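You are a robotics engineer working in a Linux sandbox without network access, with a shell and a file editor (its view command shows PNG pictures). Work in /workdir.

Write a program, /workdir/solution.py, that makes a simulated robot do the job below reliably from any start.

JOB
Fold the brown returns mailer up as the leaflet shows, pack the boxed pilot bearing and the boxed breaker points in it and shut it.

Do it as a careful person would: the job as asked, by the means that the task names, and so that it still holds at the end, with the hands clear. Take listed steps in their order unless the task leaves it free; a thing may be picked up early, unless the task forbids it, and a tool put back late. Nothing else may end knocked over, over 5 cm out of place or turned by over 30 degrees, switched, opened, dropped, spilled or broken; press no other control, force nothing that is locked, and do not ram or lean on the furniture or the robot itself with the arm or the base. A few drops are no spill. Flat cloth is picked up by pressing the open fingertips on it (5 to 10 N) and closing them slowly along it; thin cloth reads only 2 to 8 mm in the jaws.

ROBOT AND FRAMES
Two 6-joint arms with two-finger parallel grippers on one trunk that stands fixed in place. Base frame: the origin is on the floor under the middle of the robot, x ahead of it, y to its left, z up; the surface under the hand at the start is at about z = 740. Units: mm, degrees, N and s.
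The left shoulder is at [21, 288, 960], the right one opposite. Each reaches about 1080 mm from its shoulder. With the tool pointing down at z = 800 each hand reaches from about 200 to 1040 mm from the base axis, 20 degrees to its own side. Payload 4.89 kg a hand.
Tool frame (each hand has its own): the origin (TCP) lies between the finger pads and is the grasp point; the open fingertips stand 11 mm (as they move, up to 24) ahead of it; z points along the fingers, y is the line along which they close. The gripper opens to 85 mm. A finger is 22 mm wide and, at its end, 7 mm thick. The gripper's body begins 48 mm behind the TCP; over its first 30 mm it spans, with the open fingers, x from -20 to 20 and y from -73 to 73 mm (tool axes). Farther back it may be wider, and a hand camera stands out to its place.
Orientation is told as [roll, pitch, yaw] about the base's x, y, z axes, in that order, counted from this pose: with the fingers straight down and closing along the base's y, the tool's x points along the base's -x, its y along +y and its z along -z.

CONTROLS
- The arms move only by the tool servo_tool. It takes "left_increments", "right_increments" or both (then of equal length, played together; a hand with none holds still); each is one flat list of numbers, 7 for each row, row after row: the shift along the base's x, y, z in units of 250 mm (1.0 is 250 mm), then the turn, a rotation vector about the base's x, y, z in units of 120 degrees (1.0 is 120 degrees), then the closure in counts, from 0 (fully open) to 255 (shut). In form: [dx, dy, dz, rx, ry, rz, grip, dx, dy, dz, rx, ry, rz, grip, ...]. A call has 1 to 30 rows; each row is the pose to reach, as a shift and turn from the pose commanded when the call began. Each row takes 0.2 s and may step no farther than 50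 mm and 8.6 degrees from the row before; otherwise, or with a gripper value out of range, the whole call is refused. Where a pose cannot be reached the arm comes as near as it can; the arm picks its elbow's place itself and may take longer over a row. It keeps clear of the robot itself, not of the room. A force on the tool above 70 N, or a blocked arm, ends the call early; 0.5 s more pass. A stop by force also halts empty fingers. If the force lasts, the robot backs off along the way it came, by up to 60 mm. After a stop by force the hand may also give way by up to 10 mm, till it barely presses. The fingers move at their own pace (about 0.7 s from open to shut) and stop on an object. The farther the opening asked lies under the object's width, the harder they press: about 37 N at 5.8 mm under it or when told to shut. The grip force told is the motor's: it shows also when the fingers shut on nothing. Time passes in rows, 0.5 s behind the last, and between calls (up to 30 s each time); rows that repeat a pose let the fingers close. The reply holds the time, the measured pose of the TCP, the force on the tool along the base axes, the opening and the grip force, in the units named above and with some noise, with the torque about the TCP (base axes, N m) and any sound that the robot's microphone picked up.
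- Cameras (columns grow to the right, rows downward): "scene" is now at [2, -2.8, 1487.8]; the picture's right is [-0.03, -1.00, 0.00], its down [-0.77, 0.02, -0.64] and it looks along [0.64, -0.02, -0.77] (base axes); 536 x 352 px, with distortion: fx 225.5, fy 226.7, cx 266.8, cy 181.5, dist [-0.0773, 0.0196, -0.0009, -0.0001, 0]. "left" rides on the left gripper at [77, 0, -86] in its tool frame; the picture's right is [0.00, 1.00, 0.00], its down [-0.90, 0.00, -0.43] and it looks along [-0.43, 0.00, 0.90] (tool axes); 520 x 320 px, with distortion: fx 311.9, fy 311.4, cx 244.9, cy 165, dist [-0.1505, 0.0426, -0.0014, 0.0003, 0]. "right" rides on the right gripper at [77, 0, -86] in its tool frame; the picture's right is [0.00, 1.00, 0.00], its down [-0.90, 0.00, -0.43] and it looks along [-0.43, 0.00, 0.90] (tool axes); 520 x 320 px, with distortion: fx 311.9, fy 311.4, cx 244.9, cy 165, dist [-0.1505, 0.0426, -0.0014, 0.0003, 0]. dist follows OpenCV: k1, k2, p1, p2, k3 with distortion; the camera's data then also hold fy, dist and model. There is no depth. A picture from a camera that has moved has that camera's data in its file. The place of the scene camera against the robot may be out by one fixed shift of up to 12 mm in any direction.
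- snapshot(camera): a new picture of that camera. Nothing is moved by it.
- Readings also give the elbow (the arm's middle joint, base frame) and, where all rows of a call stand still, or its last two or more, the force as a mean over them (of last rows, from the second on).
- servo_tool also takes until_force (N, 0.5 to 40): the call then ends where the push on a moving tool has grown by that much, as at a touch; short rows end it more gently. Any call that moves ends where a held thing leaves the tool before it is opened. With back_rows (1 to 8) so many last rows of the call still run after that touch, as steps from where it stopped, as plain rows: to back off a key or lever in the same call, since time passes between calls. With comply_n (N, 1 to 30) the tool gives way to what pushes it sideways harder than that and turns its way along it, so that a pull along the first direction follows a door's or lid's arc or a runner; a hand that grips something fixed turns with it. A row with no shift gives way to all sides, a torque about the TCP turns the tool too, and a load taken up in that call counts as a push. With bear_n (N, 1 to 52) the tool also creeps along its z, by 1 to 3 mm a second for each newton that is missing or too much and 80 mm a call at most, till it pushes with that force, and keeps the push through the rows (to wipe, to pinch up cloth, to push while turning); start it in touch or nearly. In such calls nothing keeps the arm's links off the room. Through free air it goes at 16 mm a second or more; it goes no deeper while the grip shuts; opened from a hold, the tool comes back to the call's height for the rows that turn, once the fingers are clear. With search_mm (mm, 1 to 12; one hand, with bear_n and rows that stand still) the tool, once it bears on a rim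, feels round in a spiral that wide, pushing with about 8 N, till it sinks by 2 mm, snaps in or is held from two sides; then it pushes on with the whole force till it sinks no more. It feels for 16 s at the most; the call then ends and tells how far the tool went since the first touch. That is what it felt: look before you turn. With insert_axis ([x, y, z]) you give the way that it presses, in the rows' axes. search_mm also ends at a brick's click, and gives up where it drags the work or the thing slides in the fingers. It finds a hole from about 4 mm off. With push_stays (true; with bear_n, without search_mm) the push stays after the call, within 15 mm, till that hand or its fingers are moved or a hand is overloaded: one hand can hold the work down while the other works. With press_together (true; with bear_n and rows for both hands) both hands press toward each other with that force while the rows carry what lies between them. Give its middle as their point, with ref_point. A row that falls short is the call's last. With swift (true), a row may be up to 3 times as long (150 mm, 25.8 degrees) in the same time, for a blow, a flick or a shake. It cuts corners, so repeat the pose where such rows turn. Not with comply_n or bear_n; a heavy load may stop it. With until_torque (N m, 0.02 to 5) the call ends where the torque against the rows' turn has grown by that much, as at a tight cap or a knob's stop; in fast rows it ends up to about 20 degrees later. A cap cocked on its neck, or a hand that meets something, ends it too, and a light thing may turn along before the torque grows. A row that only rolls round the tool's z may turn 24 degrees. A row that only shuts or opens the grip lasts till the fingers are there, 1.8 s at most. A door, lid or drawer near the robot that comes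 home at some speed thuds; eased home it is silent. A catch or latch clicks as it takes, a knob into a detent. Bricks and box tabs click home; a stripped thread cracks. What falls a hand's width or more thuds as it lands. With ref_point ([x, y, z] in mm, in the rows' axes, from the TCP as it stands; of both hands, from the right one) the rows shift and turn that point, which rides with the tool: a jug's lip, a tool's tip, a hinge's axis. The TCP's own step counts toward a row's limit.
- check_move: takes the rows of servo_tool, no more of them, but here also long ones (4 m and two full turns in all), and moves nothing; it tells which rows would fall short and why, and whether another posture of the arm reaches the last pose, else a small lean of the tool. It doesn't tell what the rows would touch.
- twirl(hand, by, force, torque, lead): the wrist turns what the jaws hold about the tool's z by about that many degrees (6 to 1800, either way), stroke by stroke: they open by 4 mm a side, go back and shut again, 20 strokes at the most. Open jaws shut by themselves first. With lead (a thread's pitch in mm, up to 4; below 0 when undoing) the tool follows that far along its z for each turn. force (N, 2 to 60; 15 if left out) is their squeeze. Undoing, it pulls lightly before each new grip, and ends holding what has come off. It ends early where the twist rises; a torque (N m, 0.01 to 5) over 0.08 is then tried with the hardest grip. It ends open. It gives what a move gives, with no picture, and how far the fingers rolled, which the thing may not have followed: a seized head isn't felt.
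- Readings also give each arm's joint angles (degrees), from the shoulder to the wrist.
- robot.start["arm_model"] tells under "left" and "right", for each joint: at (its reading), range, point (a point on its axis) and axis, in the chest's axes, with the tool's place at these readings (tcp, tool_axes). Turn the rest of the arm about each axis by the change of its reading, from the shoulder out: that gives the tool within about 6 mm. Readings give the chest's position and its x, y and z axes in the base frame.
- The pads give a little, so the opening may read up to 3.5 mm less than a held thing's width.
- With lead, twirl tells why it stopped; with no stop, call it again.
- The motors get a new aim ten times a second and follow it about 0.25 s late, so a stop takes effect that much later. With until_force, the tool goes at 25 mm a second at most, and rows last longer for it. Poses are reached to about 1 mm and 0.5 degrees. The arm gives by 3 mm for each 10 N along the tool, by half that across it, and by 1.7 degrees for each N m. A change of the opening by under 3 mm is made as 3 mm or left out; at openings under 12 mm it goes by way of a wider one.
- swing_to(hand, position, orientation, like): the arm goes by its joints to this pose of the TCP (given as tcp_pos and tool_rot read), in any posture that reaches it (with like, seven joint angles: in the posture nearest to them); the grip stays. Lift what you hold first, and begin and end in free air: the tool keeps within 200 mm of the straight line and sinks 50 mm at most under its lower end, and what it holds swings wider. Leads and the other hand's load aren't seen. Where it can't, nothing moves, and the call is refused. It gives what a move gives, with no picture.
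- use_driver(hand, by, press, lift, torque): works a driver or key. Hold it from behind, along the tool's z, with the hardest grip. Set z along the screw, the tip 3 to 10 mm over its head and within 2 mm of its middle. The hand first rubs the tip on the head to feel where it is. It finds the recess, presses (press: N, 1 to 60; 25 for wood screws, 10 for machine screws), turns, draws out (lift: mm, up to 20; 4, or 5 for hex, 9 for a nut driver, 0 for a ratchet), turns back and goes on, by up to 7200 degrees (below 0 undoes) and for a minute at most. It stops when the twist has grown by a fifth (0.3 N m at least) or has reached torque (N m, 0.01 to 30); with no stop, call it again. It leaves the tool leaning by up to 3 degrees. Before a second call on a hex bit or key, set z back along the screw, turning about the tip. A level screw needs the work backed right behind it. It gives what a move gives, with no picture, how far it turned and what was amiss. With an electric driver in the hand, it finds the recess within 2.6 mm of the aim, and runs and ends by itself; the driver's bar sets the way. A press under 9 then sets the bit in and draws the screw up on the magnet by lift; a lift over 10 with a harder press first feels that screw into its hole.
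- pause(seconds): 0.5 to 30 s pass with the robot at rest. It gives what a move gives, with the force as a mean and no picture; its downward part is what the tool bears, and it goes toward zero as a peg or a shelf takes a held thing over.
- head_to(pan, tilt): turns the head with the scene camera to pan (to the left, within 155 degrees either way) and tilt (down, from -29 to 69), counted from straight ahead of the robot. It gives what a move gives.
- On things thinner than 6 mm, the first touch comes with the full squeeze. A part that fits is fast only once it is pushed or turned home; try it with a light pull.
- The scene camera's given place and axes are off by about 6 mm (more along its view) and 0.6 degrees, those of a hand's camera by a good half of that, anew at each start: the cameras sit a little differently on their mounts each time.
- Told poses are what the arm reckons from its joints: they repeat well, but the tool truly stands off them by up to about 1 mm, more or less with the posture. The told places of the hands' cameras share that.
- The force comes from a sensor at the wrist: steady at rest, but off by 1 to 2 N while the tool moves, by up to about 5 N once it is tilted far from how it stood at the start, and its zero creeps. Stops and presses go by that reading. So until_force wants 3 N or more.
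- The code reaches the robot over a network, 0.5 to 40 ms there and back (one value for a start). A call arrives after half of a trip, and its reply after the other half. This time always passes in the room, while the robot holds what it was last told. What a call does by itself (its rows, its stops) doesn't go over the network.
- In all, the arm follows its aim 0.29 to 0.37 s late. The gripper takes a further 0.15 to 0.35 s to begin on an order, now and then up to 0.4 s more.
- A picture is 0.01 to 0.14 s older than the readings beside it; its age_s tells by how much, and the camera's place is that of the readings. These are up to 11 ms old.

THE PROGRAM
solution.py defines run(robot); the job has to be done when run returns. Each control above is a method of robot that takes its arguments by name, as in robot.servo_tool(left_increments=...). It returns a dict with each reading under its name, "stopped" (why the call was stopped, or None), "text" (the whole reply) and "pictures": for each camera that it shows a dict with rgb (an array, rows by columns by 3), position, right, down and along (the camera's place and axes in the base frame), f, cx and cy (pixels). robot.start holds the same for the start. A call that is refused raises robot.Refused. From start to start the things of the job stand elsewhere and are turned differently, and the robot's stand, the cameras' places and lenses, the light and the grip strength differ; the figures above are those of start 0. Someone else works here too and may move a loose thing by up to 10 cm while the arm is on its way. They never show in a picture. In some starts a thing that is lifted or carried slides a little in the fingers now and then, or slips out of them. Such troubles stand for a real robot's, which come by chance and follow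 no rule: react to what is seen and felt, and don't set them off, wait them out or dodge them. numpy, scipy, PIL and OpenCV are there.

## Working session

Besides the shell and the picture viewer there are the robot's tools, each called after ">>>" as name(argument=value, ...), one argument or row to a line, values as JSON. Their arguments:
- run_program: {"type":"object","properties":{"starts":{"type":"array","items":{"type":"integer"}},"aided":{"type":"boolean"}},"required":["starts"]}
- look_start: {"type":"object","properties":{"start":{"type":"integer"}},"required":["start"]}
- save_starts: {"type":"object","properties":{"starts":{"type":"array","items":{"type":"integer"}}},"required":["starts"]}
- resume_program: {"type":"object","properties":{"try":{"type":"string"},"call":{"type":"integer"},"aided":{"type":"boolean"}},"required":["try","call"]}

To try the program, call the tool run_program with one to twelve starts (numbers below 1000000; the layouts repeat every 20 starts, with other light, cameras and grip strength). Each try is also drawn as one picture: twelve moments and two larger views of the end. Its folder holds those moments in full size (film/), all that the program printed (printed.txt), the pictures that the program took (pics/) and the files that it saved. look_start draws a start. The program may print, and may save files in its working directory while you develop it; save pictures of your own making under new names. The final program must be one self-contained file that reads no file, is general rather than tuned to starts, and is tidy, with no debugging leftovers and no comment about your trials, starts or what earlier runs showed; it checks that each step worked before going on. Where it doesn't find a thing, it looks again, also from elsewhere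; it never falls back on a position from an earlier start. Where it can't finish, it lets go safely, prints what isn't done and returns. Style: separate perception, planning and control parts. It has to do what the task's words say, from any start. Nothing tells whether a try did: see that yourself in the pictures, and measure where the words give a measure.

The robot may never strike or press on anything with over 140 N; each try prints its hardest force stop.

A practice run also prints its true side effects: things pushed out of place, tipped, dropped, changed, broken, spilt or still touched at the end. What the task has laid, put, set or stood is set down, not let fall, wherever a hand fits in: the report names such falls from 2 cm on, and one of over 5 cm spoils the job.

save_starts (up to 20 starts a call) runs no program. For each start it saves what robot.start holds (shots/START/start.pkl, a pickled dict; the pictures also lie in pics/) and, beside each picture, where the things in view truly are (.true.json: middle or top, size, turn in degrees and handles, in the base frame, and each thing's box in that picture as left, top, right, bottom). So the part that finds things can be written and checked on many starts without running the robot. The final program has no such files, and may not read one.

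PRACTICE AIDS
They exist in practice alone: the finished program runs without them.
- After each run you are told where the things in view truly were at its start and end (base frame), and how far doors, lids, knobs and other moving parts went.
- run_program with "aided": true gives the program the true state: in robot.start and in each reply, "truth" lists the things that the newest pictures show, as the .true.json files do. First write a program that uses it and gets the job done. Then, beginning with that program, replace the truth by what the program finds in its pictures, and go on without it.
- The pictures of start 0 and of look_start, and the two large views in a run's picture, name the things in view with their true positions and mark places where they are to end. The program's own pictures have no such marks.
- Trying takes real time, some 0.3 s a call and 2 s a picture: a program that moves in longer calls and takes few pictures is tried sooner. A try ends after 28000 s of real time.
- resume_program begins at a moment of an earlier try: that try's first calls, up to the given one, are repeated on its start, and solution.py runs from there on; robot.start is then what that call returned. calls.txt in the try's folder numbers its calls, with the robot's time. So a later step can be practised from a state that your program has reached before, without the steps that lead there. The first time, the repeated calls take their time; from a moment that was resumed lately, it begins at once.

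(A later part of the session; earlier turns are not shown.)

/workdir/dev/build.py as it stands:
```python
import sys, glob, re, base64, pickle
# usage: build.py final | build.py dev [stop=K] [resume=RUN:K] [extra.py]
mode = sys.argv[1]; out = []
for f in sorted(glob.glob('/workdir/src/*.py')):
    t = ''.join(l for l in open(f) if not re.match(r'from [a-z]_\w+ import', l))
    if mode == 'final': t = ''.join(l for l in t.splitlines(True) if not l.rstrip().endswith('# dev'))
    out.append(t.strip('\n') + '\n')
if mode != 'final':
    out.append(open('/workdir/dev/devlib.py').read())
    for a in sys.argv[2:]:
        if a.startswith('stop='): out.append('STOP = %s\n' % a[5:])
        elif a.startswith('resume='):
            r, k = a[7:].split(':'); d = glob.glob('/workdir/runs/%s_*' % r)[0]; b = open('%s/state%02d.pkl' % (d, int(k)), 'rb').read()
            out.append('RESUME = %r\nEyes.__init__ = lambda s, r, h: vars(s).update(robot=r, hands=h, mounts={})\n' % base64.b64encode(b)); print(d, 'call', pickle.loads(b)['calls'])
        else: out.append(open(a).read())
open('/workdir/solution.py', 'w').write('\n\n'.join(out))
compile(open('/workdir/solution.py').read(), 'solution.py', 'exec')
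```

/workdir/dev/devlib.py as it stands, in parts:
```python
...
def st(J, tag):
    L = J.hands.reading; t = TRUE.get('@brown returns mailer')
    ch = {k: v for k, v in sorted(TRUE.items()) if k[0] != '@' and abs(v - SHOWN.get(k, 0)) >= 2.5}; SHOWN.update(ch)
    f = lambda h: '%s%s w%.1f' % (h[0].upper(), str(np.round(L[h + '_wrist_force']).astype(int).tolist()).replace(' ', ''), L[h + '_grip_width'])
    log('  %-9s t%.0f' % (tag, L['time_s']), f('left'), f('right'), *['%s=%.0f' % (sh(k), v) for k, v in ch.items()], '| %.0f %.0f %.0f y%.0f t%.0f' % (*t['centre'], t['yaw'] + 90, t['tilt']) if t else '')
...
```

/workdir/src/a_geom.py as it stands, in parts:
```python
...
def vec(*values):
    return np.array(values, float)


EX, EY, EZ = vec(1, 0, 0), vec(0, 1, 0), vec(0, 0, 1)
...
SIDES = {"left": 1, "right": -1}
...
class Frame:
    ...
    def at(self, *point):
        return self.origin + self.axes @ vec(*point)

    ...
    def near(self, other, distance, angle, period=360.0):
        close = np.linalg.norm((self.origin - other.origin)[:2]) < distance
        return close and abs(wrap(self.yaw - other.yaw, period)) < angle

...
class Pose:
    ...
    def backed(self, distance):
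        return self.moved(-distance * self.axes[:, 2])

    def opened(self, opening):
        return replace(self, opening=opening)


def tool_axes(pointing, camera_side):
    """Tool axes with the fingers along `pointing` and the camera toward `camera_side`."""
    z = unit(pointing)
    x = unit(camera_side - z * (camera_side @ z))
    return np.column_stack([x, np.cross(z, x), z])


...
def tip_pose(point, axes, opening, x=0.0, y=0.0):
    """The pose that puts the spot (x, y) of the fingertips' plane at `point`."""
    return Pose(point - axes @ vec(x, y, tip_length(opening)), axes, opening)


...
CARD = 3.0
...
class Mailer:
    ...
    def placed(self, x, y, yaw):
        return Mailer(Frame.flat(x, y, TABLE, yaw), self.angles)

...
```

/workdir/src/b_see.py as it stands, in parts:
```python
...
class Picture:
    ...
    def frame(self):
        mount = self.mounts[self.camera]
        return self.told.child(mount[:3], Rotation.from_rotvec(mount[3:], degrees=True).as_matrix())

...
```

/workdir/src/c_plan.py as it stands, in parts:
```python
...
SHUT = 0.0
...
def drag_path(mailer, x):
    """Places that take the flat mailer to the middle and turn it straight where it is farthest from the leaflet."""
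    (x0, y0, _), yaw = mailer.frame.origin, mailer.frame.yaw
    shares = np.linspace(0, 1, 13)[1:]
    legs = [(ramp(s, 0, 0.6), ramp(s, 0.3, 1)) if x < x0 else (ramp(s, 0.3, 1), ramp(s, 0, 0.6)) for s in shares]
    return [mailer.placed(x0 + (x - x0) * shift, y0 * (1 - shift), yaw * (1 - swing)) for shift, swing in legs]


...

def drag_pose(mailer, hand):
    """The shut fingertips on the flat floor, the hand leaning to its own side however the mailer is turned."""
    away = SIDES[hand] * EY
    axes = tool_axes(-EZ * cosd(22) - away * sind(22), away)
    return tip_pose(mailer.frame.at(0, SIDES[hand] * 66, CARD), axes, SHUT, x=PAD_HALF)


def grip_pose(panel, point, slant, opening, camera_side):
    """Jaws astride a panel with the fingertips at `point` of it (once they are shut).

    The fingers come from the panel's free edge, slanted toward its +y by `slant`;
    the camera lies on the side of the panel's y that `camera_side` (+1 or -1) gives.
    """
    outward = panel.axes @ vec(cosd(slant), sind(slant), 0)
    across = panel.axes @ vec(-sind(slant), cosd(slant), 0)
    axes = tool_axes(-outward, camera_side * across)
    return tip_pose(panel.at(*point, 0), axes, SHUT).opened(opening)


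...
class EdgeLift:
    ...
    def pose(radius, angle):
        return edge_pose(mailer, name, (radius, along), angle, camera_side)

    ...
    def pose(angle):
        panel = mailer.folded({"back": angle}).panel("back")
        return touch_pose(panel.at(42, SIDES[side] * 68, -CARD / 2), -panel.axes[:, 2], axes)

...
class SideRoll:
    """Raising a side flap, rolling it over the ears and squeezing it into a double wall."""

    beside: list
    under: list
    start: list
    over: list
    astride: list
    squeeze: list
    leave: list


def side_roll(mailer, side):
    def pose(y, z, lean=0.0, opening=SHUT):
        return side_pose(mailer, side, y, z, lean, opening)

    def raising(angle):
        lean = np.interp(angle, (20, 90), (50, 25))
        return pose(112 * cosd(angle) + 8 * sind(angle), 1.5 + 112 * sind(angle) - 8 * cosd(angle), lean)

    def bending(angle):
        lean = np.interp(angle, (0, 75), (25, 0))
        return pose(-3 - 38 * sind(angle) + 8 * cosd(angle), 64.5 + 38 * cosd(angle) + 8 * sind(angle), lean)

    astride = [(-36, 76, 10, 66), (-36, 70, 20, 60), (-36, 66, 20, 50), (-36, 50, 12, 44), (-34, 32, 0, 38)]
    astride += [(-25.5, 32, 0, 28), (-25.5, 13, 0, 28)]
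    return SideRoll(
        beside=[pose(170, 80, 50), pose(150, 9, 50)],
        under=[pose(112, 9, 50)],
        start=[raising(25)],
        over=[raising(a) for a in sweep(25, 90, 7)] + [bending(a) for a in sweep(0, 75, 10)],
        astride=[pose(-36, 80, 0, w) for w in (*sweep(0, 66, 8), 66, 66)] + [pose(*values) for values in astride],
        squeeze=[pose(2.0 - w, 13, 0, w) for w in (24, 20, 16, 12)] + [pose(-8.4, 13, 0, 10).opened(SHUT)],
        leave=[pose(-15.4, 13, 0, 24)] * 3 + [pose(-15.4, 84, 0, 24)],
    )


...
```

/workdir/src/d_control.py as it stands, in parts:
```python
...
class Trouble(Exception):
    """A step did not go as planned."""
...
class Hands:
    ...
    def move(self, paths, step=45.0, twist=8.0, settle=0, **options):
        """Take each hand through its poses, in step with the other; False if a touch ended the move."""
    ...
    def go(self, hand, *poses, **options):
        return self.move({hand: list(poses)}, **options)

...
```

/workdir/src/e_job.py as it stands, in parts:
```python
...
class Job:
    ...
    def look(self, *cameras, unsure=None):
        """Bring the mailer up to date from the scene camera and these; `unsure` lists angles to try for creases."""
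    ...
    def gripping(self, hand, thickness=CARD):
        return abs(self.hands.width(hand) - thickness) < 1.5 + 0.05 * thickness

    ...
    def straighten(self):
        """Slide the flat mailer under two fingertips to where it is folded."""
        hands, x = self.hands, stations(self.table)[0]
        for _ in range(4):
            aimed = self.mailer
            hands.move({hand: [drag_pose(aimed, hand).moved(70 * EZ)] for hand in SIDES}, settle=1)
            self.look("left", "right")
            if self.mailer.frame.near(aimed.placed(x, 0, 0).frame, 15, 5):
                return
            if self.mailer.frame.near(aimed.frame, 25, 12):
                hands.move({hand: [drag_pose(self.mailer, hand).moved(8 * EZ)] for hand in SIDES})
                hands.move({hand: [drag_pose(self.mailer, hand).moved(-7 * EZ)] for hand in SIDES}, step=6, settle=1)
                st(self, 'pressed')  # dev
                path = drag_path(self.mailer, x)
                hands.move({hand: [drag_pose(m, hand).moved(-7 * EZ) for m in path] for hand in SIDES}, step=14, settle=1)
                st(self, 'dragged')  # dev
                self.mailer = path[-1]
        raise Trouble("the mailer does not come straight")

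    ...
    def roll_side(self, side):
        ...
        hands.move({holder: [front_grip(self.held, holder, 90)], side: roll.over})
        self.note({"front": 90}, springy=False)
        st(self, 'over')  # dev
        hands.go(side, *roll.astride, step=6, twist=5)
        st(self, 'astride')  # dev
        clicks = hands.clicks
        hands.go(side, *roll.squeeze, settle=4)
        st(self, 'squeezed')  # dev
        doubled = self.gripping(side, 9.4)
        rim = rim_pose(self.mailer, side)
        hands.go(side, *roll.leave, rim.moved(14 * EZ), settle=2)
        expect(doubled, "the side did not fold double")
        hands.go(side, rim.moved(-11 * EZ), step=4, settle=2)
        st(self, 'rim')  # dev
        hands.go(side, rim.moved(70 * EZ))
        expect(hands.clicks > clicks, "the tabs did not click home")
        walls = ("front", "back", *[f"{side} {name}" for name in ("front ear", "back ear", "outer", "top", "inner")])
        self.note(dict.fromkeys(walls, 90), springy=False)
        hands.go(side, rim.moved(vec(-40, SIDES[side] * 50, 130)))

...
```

```bash
cd /workdir; cat dev/dry.py; cat runs/042_start0/log.txt | tail -80
```

```text
import sys, glob, re, json, inspect, collections; sys.path[:0] = ['/workdir/dev']
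import model
G = {'__name__': 'sol'}; sys.modules['sol'] = type(sys)('sol')
for f in sorted(glob.glob('/workdir/src/*.py')):
    exec(compile(''.join('\n' if re.match(r'from [a-z]_\w+ import', l) else l for l in open(f)), f, 'exec'), G)
for n in ('log', 'st', 'seen', 'seen_part', 'heard', 'checkpoint', 'expect'): G[n] = lambda *a: None
globals().update({k: v for k, v in G.items() if not k.startswith('__')})
def dry(start, front, verbose=('IK', 'BODY', 'LIMIT', 'HANDS', 'table', 'panel')):
    T = {t['name']: t for t in json.load(open(f'/workdir/shots/{start}/pics/000_scene.true.json'))['things']}
    C = model.Checker(); found = collections.OrderedDict()
    class H(Hands):
        def __init__(s):
            s.pose = {h: Pose(C.pose[h].position, C.pose[h].axes, 85.) for h in SIDES}; s.clicks = 0; s.n = 0; s.robot = type('R', (), {'Refused': KeyError})
        def width(s, h): return s.pose[h].opening
        def force(s, h): return vec(0, 0, 30)
        def _play(s, rows, options):
            lines = [fr.lineno for fr in inspect.stack(0) if fr.filename.endswith('e_job.py')] or [1]; key = (lines[0], lines[1] if len(lines) > 1 else 0); s.n += len(rows) + 3
            for row in rows:
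                fast = {h: np.linalg.norm(row[h].position - s.pose[h].position) > 21 for h in row}; s.pose.update(row); pts = {}; bad = found.setdefault(key, {})
                def note(k, v): bad[k] = min(bad.get(k, 1e9), round(v))
                for h, p in s.pose.items():
                    if h in row:
                        err = C.move(h, p); q = C.q[h]; w3 = p.position - p.axes[:, 2] * 242
                        if err > 1: note(h[0] + ' IK', -err)
                        if model.margin(h, q) < 6: note(h[0] + ' LIMIT', model.margin(h, q))
                        if q[2] > 155: note(h[0] + ' BODY elbow', 157 - q[2])
                        if q[3] > 253: note(h[0] + ' BODY wrist', 256 - q[3])
                        if w3[0] < 235 and w3[2] < 935: note(h[0] + ' BODY x', w3[0] - 225)
                    P = model.hand_pts(p); P['arm'] = model.arm_pts(h, C.q[h]); pts[h] = np.vstack(list(P.values()))
                    if h not in row: continue
                    for k, Q in P.items():
                        if k in ('cam', 'arm', 'body') and Q[:, 2].min() < 770: note(h[0] + ' %s/table' % k, Q[:, 2].min() - 740)
                        Q = Q[np.linalg.norm(Q - J.mailer.frame.origin, axis=1) < 300][::3]
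                        if len(Q) and (fast[h] or k in ('cam', 'arm', 'body')) and 'panel' in verbose:
                            for name in PANELS:
                                d = model.panel_dist(J.mailer, name, Q).min()
                                if d < 7: note('%s %s/%s' % (h[0], k, name), d)
                d = model.cKDTree(pts['left'][::2]).query(pts['right'][::2], distance_upper_bound=40)[0].min()
                if d < 30: note('HANDS', d)
    J = Job.__new__(Job); G['Hands'] = lambda r: H(); G['Eyes'] = lambda r, h: type('E', (), {'take': lambda *a: []})(); J.__init__(None)
    t = T['brown returns mailer']; J.mailer = J.mailer.placed(*t['centre'][:2], t['yaw'] + 90)
    J.boxes = {p: Box(Frame.flat(*T[p.name]['centre'], T[p.name]['yaw']), p.stances[0]) for p in PARTS}
    J.table = Table(front, front + 480, np.where((GRID[..., 0] > front + 70) & (abs(GRID[..., 1]) < 520), 99., 0))
    J.look = lambda *a, **k: []; J.gripping = lambda *a: True; J.seek = lambda p, _: J.boxes[p]; G['scan_crease'] = lambda m, *a: m
    def survey():
        for views in zip(*[survey_poses(J.mailer, h) for h in SIDES]): J.hands.move({h: [v] for h, v in zip(SIDES, views)})
    J.survey = survey
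    for name, step in J.steps()[:int(sys.argv[3]) if len(sys.argv) > 3 else 99]: step()
    src = open('/workdir/src/e_job.py').read().split('\n')
    print('start', start, 'rows', J.hands.n, 'secs', J.hands.n * .2)
    for (a, b), bad in found.items():
        if bad: print(' ', a, b, src[a - 1].strip()[:60], bad)
if __name__ == '__main__': dry(int(sys.argv[1]), int(sys.argv[2]))
      table 420.0 910.0 (560, 540, 570)
== 1 make room (call 8)
  yellow by right 588 -372 y93  err -1.9 +0.4 -0
  picked    t17 L[0,0,0] w85.1 R[0,-1,1] w36.0 | 596 -83 741 y-3 t0
  down      t21 L[0,0,0] w85.1 R[0,0,0] w36.0 | 596 -83 741 y-3 t0
  yellow by right 589 -434 y92  err -1.2 +0.5 +0
  blue by left 669 226 y-38  err -0.3 -1.8 -0
  picked    t36 L[0,0,0] w52.0 R[0,0,0] w52.0 | 596 -83 741 y-3 t0
  down      t39 L[0,0,-1] w52.0 R[0,0,0] w52.0 | 596 -83 741 y-3 t0
  blue by left 679 304 y51  err -0.5 -1.4 -0
== 2 raise the front wall (call 30)
      share 0.98 [(170, 8), (99, 0), (89, 0)]
  seen2 t0 594 -83 y-3.2 err -1.7 +0.1 -0.2
  pressed   t50 L[-3,1,13] w0.0 R[-3,0,16] w0.0 | 596 -83 741 y-3 t0
  dragged   t53 L[5,-5,11] w0.0 R[-3,-4,15] w0.0 | 572 -19 741 y1 t0
      share 0.97 [(164, 13), (114, 0), (81, 0)]
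  seen3 t0 571 -20 y1.6 err -1.3 -1.6 -0.4
  pressed   t57 L[-4,1,14] w0.0 R[-3,-2,15] w0.0 | 572 -18 741 y2 t0
  !! stopped in row 3 (right hand): the force on the tool passed its limit at 70 N (the readings are from after the stop); the commanded pose is now the measured one ['left', 'right'] []
  TROUBLE a move was cut short (stopped in row 3 (right hand): the force on the tool passed its limit at 70 N (the readings are from after the stop); the commanded pose is now the measured one) t58 L[0,0,0] w0.0 R[0,-1,2] w0.0 | 571 -16 741 y2 t0
      share 0.97 [(162, 9), (94, 1), (98, 0)]
  seen4 t0 569 -16 y1.3 err -1.1 -0.4 -0.7
  pressed   t76 L[-3,0,15] w0.0 R[-3,-1,16] w0.0 | 570 -16 741 y2 t0
  !! stopped in row 6 (right hand): the force on the tool passed its limit at 70 N (the readings are from after the stop); the commanded pose is now the measured one [] []
  TROUBLE a move was cut short (stopped in row 6 (right hand): the force on the tool passed its limit at 70 N (the readings are from after the stop); the commanded pose is now the measured one) t77 L[-3,2,6] w0.0 R[0,-1,2] w0.0 | 569 -12 741 y2 t0
      share 0.97 [(152, 9), (91, 0), (101, 0)]
  seen5 t0 566 -12 y1.6 err -0.9 +0.0 -0.4
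      share 0.71 [(102, 65), (59, 2)]
  seen6 t0 566 -12 y1.6 err -0.9 -0.4 -0.4
  bite      t100 L[-2,0,32] w85.7 R[-12,-2,2] w61.6 | 569 -12 741 y2 t0
  lifted    t104 L[4,-1,30] w86.0 R[-14,1,2] w61.6 front=70 | 570 -12 741 y2 t0
  holding   t112 L[-3,1,32] w86.0 R[3,-1,4] w3.2 front=47 | 570 -12 741 y2 t0
== 3 raise the back wall (call 82)
      share 0.87 [(185, 44), (108, 1)]
  seen7 t0 542 -0 y-0.2 err +0.1 +1.0 -0.2
  bite      t125 L[4,10,2] w60.8 R[-4,-9,9] w3.2 front=80 | 541 -4 741 y-1 t0
  lifted    t129 L[1,2,2] w60.5 R[-4,-5,8] w3.2 Lbe=75 | 541 -3 741 y-1 t0
  ear grip  t137 L[0,-3,0] w2.9 R[-1,0,7] w3.2 Lbe=60 | 542 -1 741 y0 t0
  wall up   t141 L[1,0,2] w3.2 R[-1,-1,6] w3.2 back=95 Lbe=-0 | 543 -1 741 y0 t0
  over      t154 L[4,-1,16] w4.3 R[0,0,1] w85.1 back=154 front=41 Lbe=-49 Louter=4 Rbe=-43 | 536 -1 748 y-2 t4
      share 0.94 [(200, 11), (218, 9), (197, 21)]
  seen8 t0 541 -3 y-0.8 err -1.3 -0.5 +0.2 back=84/84 front=37/36 Lbe=0/-1 lid=0/0 Rbe=-21/-22
  holding   t171 L[0,0,0] w85.1 R[1,1,4] w3.2 back=81 front=49 Lbe=-1 Louter=0 Rbe=-22 | 544 -2 741 y-1 t0
== 4 fold the left ears in (call 112)
      share 0.82 [(166, 55), (224, 31)]
  seen9 t0 571 -2 y-0.3 err -1.0 -1.6 -0.3 back=80/79 Lbe=-1/-1 lid=0/0 Rbe=-20/-22
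  back ear  t183 L[-1,1,0] w0.0 R[-1,0,9] w2.9 back=73 front=74 Lbe=165 | 572 -1 742 y-1 t0
  front ear t193 L[0,0,0] w0.0 R[0,-2,7] w3.2 Lbe=84 Lfe=172 | 572 -1 741 y0 t0
      share 0.85 [(181, 45), (244, 31)]
  seen10 t0 570 -2 y-0.1 err -1.8 -2.3 -0.1 back=84/84 Lbe=82/84 Lfe=70/88 lid=1/0 Rbe=-21/-21
== 5 fold the right ears in (call 129)
  holding   t215 L[0,0,1] w3.2 R[0,0,0] w25.9 back=82 front=84 Lfe=88 | 572 -1 742 y0 t0
      share 0.76 [(163, 82), (189, 29)]
  seen11 t0 569 -0 y-0.5 err -0.6 +0.6 -0.5 back=82/81 Lbe=86/84 Lfe=70/88 lid=-1/0 Rbe=-18/-21
  back ear  t226 L[0,2,1] w2.9 R[0,-2,1] w0.0 back=73 front=74 Rbe=164 | 571 0 742 y0 t0
  front ear t236 L[-2,1,0] w2.9 R[2,-2,0] w0.0 Rbe=83 Rfe=171 | 570 -1 742 y0 t0
      share 0.79 [(172, 80), (202, 22)]
  seen12 t0 569 0 y-0.4 err -1.6 +1.0 -0.4 back=83/82 Lbe=86/84 Lfe=70/88 lid=-1/0 Rbe=87/83 Rfe=76/87
== 6 roll the right side in (call 152)
  under     t253 L[0,0,1] w3.2 R[1,-1,0] w0.0 back=81 front=60 Louter=10 Rfe=87 | 570 1 757 y0 t10
  over      t259 L[-1,2,1] w2.9 R[0,-2,1] w0.0 front=89 Louter=1 Rbe=90 Rfe=90 Rinner=13 Router=90 Rtop=56 | 571 0 742 y0 t0
  astride   t265 L[0,0,1] w3.2 R[0,0,2] w28.4 Rinner=96 Rtop=65 | 571 -1 742 y0 t0
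  squeezed  t268 L[0,2,1] w2.9 R[0,-1,0] w9.2 Rinner=115 | 571 0 742 y0 t0
  rim       t273 L[1,-1,0] w3.2 R[-6,1,28] w0.0 Rfe=87 Rinner=78 Router=51 Rtop=40 | 571 -1 741 y0 t0
  TROUBLE the tabs did not click home t274 L[0,0,1] w3.2 R[0,0,0] w0.0 Rbe=83 Rinner=63 Rtop=36 | 571 -1 742 y0 t0
  under     t284 L[-1,1,1] w3.2 R[1,-2,0] w0.0 front=60 Louter=10 | 571 1 756 y0 t10
  over      t290 L[-1,-1,4] w3.2 R[0,0,0] w0.0 front=90 Louter=0 | 572 -1 742 y0 t0
  astride   t296 L[3,0,1] w3.2 R[-4,-1,4] w27.5 back=90 Rbe=78 Rinner=84 Router=0 Rtop=42 | 573 0 741 y1 t0
  squeezed  t299 L[3,0,2] w3.2 R[-2,-1,1] w2.9 Rbe=83 Rinner=62 Router=12 Rtop=34 | 574 0 741 y1 t0
  TROUBLE the side did not fold double t303 L[0,0,2] w3.2 R[0,0,0] w0.0 back=82 Rbe=70 Rinner=57 Router=15 | 572 -1 742 y0 t0
  under     t313 L[0,1,4] w3.2 R[1,-2,0] w0.0 front=59 Louter=10 | 571 1 756 y0 t9
  over      t319 L[-1,0,4] w2.9 R[0,0,0] w0.0 front=90 Louter=1 | 571 -1 742 y0 t0
  astride   t325 L[0,1,2] w3.2 R[0,0,0] w28.4 back=79 Rinner=60 | 571 -1 742 y0 t0
  squeezed  t328 L[0,0,4] w3.2 R[0,-1,0] w3.2 Rfe=91 | 571 -1 741 y0 t0
  TROUBLE the side did not fold double t331 L[-1,1,4] w3.2 R[0,-1,0] w0.0 Rbe=65 Rfe=87 Rinner=56 Rtop=32 | 571 -1 741 y0 t0
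  under     t341 L[-2,1,5] w3.2 R[1,-2,0] w0.0 front=60 Louter=10 | 571 1 756 y0 t10
  over      t347 L[-2,0,8] w2.9 R[0,-1,0] w0.0 front=90 Louter=1 | 572 -1 742 y0 t0
  astride   t353 L[0,0,5] w3.2 R[0,0,0] w28.4 Rinner=61 Rtop=34 | 572 -1 742 y0 t0
  squeezed  t356 L[0,0,4] w3.2 R[0,-1,0] w3.2 Rfe=90 | 572 -1 741 y0 t0
  TROUBLE the side did not fold double t359 L[-1,1,5] w3.2 R[0,0,0] w0.0 Rfe=87 Rinner=56 Rtop=32 | 572 -2 741 y0 t0
```

```bash
cd /workdir && python3 - <<'E'
import re
p='src/c_plan.py'; t=open(p).read()
old=t[t.index('def drag_pose(mailer, hand):'):t.index('def grip_pose(')]
new='''def drag_pose(mailer, hand, height):
    """The shut fingertips flat over the hand's own side flap."""
    s = SIDES[hand]
    return tip_pose(mailer.frame.at(0, s * 122, CARD + height), tool_axes(-EZ, s * mailer.frame.axes[:, 1]), SHUT)


def drag_stroke(mailer, x):
    """The first stretch of the drag path, and the longer one for the fingertips, which creep on the card."""

    def place(m):
        return vec(*m.frame.origin[:2], m.frame.yaw)

    stretch = [m for m in drag_path(mailer, x) if m.frame.near(mailer.frame, 110, 32)]
    return stretch[-1], [mailer.placed(*place(mailer) + 1.15 * (place(m) - place(mailer))) for m in stretch]


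'''
t=t.replace(old,new)
t=t.replace('''    squeeze: list
    leave: list
''','''    squeeze: list
    seat: list
    leave: list
''')
t=t.replace('''        leave=[pose(-15.4, 13, 0, 24)] * 3''','''        seat=[pose(-8.4, -3, 0, 10).opened(SHUT)],
        leave=[pose(-8.4, 9, 0, 10).opened(SHUT)] + [pose(-15.4, 9, 0, 24)] * 3''')
open(p,'w').write(t)
p='src/e_job.py'; t=open(p).read()
old=t[t.index('        for _ in range(4):\n            aimed = self.mailer'):t.index('        raise Trouble("the mailer does not come straight")')]
new='''        for _ in range(7):
            aimed = self.mailer
            hands.move({hand: [drag_pose(aimed, hand, 80)] for hand in SIDES}, settle=1)
            self.look("left", "right")
            if self.mailer.frame.near(aimed.placed(x, 0, 0).frame, 15, 5):
                return
            if self.mailer.frame.near(aimed.frame, 30, 15):
                hands.move({hand: [drag_pose(self.mailer, hand, 8)] for hand in SIDES})
                hands.move({hand: [drag_pose(self.mailer, hand, -7)] for hand in SIDES}, step=6, settle=1)
                st(self, 'pressed')  # dev
                self.mailer, stroke = drag_stroke(self.mailer, x)
                hands.move({hand: [drag_pose(m, hand, -7) for m in stroke] for hand in SIDES}, step=14, settle=1)
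                st(self, 'dragged')  # dev
                hands.move({hand: [hands.pose[hand].backed(30)] for hand in SIDES})
'''
t=t.replace(old,new)
t=t.replace('''        doubled = self.gripping(side, 9.4)
''','''        doubled = self.gripping(side, 9.4)
        hands.go(side, *roll.seat, step=4, settle=2)
        st(self, 'seated')  # dev
''')
open(p,'w').write(t)
E
python3 dev/build.py dev resume=042:6
```

```text
/workdir/runs/042_start0 call 152
```

>>> resume_program(
  try="042_start0",
  call=152,
  aided=true,
)

```text
start 0: the program ran to its end; ended at 384 s after 52 calls; force stops 2, the hardest at 70 N; side effects: none; picture: runs/046_start0/film.png
truly, at the start (base frame, mm): brown returns mailer middle [596.0, -83.0, 741.0], turned -93.0 degrees; boxed pilot bearing middle [669.0, 228.0, 749.0], turned -128.0 degrees; brown returns mailer inside top [600.0, -83.0, 743.0], turned -93.0 degrees; boxed breaker points middle [590.0, -372.0, 749.0], turned -87.0 degrees; brown returns mailer left inner wall middle [606.0, 106.0, 741.0], turned to -0.0 degrees (shut 90.0, open 0.0); brown returns mailer left wall top middle [604.0, 72.0, 741.0], turned to -0.0 degrees (shut 90.0, open 0.0); brown returns mailer left front ear middle [520.0, 29.0, 741.0], turned to -0.0 degrees (shut 90.0, open 0.0); brown returns mailer left outer wall middle [602.0, 37.0, 741.0], turned to -0.0 degrees (shut 90.0, open 0.0); brown returns mailer right inner wall middle [586.0, -271.0, 741.0], turned to -0.0 degrees (shut 90.0, open 0.0); brown returns mailer right wall top middle [587.0, -237.0, 741.0], turned to -0.0 degrees (shut 90.0, open 0.0); brown returns mailer left back ear middle [683.0, 20.0, 741.0], turned to 0.0 degrees (shut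 90.0, open 0.0); brown returns mailer right outer wall middle [589.0, -202.0, 741.0], turned to -0.0 degrees (shut 90.0, open 0.0); brown returns mailer front wall middle [513.0, -78.0, 741.0], turned to 0.0 degrees (shut 90.0, open 0.0); brown returns mailer right back ear middle [671.0, -194.0, 741.0], turned to 0.0 degrees (shut 90.0, open 0.0); brown returns mailer right front ear middle [508.0, -186.0, 741.0], turned to -0.0 degrees (shut 90.0, open 0.0); brown returns mailer left lid wing middle [765.0, 9.0, 741.0], turned to 0.0 degrees (shut 90.0, open 0.0)
truly, at the end (base frame, mm): brown returns mailer middle [592.0, 0.0, 741.0], turned -92.0 degrees; boxed pilot bearing middle [680.0, 305.0, 749.0], turned -129.0 degrees; brown returns mailer inside top [596.0, -1.0, 743.0], turned -92.0 degrees; boxed breaker points middle [590.0, -435.0, 749.0], turned -88.0 degrees; brown returns mailer right inner wall middle [588.0, -147.0, 791.0], turned to 58.2 degrees (shut 90.0, open 0.0); brown returns mailer right lid wing middle [664.0, -103.0, 852.0], turned to 0.1 degrees (shut 90.0, open 0.0); brown returns mailer right front ear middle [538.0, -85.0, 779.0], turned to 87.0 degrees (shut 90.0, open 0.0); brown returns mailer left front ear middle [544.0, 87.0, 779.0], turned to 87.5 degrees (shut 90.0, open 0.0); brown returns mailer left lid wing middle [670.0, 97.0, 852.0], turned to 0.1 degrees (shut 90.0, open 0.0); brown returns mailer tuck flap middle [683.0, -3.0, 928.0], turned to -0.0 degrees (shut 90.0, open 0.0); brown returns mailer right back ear middle [627.0, -96.0, 775.0], turned to 65.6 degrees (shut 90.0, open 0.0); brown returns mailer right outer wall middle [589.0, -119.0, 749.0], turned to 13.4 degrees (shut 90.0, open 0.0); brown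 returns mailer lid middle [667.0, -3.0, 852.0], turned to 0.1 degrees (shut 90.0, open 0.0); brown returns mailer left back ear middle [631.0, 86.0, 776.0], turned to 83.9 degrees (shut 90.0, open 0.0); brown returns mailer front wall middle [522.0, 2.0, 766.0], turned to 53.1 degrees (shut 90.0, open 0.0); brown returns mailer left wall top middle [597.0, 154.0, 742.0], turned to 0.6 degrees (shut 90.0, open 0.0)
truly, parts that move: brown returns mailer left inner wall turns from 90 (shut) to 0 (open) degrees: -0 at the start, -0.1 to 0.1 on the way, 0.1 at the end; brown returns mailer left wall top turns from 90 (shut) to 0 (open) degrees: -0 at the start, -0.2 to 4.7 on the way, 0.6 at the end; brown returns mailer left front ear turns from 90 (shut) to 0 (open) degrees: -0 at the start, -0 to 171.6 on the way, 87.5 at the end; brown returns mailer left outer wall turns from 90 (shut) to 0 (open) degrees: -0 at the start, -0 to 9.9 on the way, 0.4 at the end; brown returns mailer right inner wall turns from 90 (shut) to 0 (open) degrees: -0 at the start, -0.1 to 114.8 on the way, 58.2 at the end; brown returns mailer right wall top turns from 90 (shut) to 0 (open) degrees: -0 at the start, -0.1 to 66.7 on the way, 32.4 at the end; brown returns mailer left back ear turns from 90 (shut) to 0 (open) degrees: 0 at the start, -49.3 to 165.3 on the way, 83.9 at the end; brown returns mailer right outer wall turns from 90 (shut) to 0 (open) degrees: -0 at the start, -0.3 to 90.4 on the way, 13.4 at the end
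Could not roll the right side in: the tabs did not click home
Could not roll the right side in: the side did not fold double
Could not roll the right side in: the side did not fold double
Could not roll the right side in: the side did not fold double
Not done: roll the right side in; roll the left side in; pack the boxed breaker points; pack the boxed pilot bearing; fold the right wing in; fold the left wing in; tuck the lid in
```

```bash
cd /workdir && cat runs/046*/log.txt | cut -c1-220
```

```text
== 6 roll the right side in (call 152)
  under     t252 L[0,1,1] w3.2 R[1,-1,0] w0.0 back=82 front=60 Lbe=84 Lfe=88 Louter=10 Rbe=83 Rfe=87 | 570 1 757 y0 t10
  over      t258 L[-1,1,2] w2.9 R[0,-2,2] w0.0 front=89 Louter=1 Rbe=90 Rfe=90 Rinner=13 Router=90 Rtop=56 | 572 0 742 y0 t0
  astride   t264 L[0,-1,1] w3.2 R[0,1,1] w28.1 Rinner=96 Rtop=65 | 572 -1 742 y0 t0
  squeezed  t267 L[0,0,0] w2.9 R[-1,0,1] w9.2 Rinner=115 | 571 -1 742 y0 t0
  seated    t269 L[2,0,0] w2.9 R[-10,-5,38] w9.2 | 571 0 742 y0 t0
  rim       t274 L[1,0,0] w3.2 R[-6,1,28] w0.0 Rfe=87 Rinner=78 Router=51 Rtop=40 | 571 -1 741 y0 t0
  TROUBLE the tabs did not click home t275 L[0,0,1] w3.2 R[0,0,0] w0.0 Rbe=83 Rinner=65 Rtop=37 | 571 -1 742 y0 t0
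  under     t286 L[-1,1,3] w3.2 R[1,-1,0] w0.0 front=60 Louter=10 | 571 1 756 y0 t10
  over      t292 L[0,0,1] w3.2 R[0,0,0] w0.0 front=89 Louter=0 | 571 -1 742 y0 t0
  astride   t297 L[3,0,1] w3.2 R[-3,0,3] w28.1 back=90 Rbe=76 Rinner=86 Router=0 Rtop=43 | 573 0 742 y1 t0
  squeezed  t301 L[3,1,1] w3.2 R[-3,-1,2] w3.2 Rbe=81 | 573 0 741 y1 t0
  seated    t303 L[6,0,1] w3.2 R[-13,-5,37] w3.2 | 573 0 741 y1 t0
  TROUBLE the side did not fold double t306 L[-2,2,4] w2.9 R[0,0,0] w0.0 back=82 Rbe=78 Rinner=64 Router=13 Rtop=29 | 571 -1 741 y0 t0
  under     t317 L[-1,1,3] w3.2 R[1,-2,0] w0.0 front=60 Louter=9 | 571 1 756 y0 t9
  over      t323 L[-1,0,3] w2.9 R[0,0,0] w0.0 back=79 front=90 Louter=1 | 571 -1 742 y0 t0
  astride   t329 L[1,0,3] w2.9 R[0,0,0] w27.5 back=86 Rbe=71 Rtop=35 | 572 -1 742 y0 t0
  squeezed  t332 L[-1,0,3] w3.2 R[0,-1,0] w3.2 back=82 Rfe=90 Rinner=62 | 571 -1 741 y0 t0
  seated    t334 L[4,-2,3] w3.6 R[-3,-1,31] w3.2 front=93 | 570 0 742 y1 t0
  TROUBLE the side did not fold double t337 L[0,0,2] w2.9 R[0,0,1] w0.0 front=90 Rbe=66 Rfe=87 Rinner=58 | 571 -1 742 y0 t0
  under     t347 L[0,0,4] w3.2 R[0,-1,0] w0.0 back=80 front=60 Louter=9 | 571 1 756 y0 t9
  over      t354 L[-2,3,9] w2.9 R[0,-1,1] w0.0 front=90 Louter=1 | 571 -1 741 y0 t0
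  astride   t360 L[0,-2,7] w2.9 R[0,0,0] w28.1 Rinner=63 | 572 -1 742 y0 t0
  squeezed  t362 L[-1,0,9] w3.2 R[0,-1,0] w3.2 Rfe=90 | 572 -1 741 y0 t0
  seated    t364 L[6,-1,8] w3.6 R[-3,-2,31] w3.2 front=93 | 570 0 742 y1 t0
  TROUBLE the side did not fold double t368 L[-3,1,11] w2.9 R[-1,0,0] w0.0 front=90 Rfe=87 Rinner=58 | 571 -1 741 y0 t0
```

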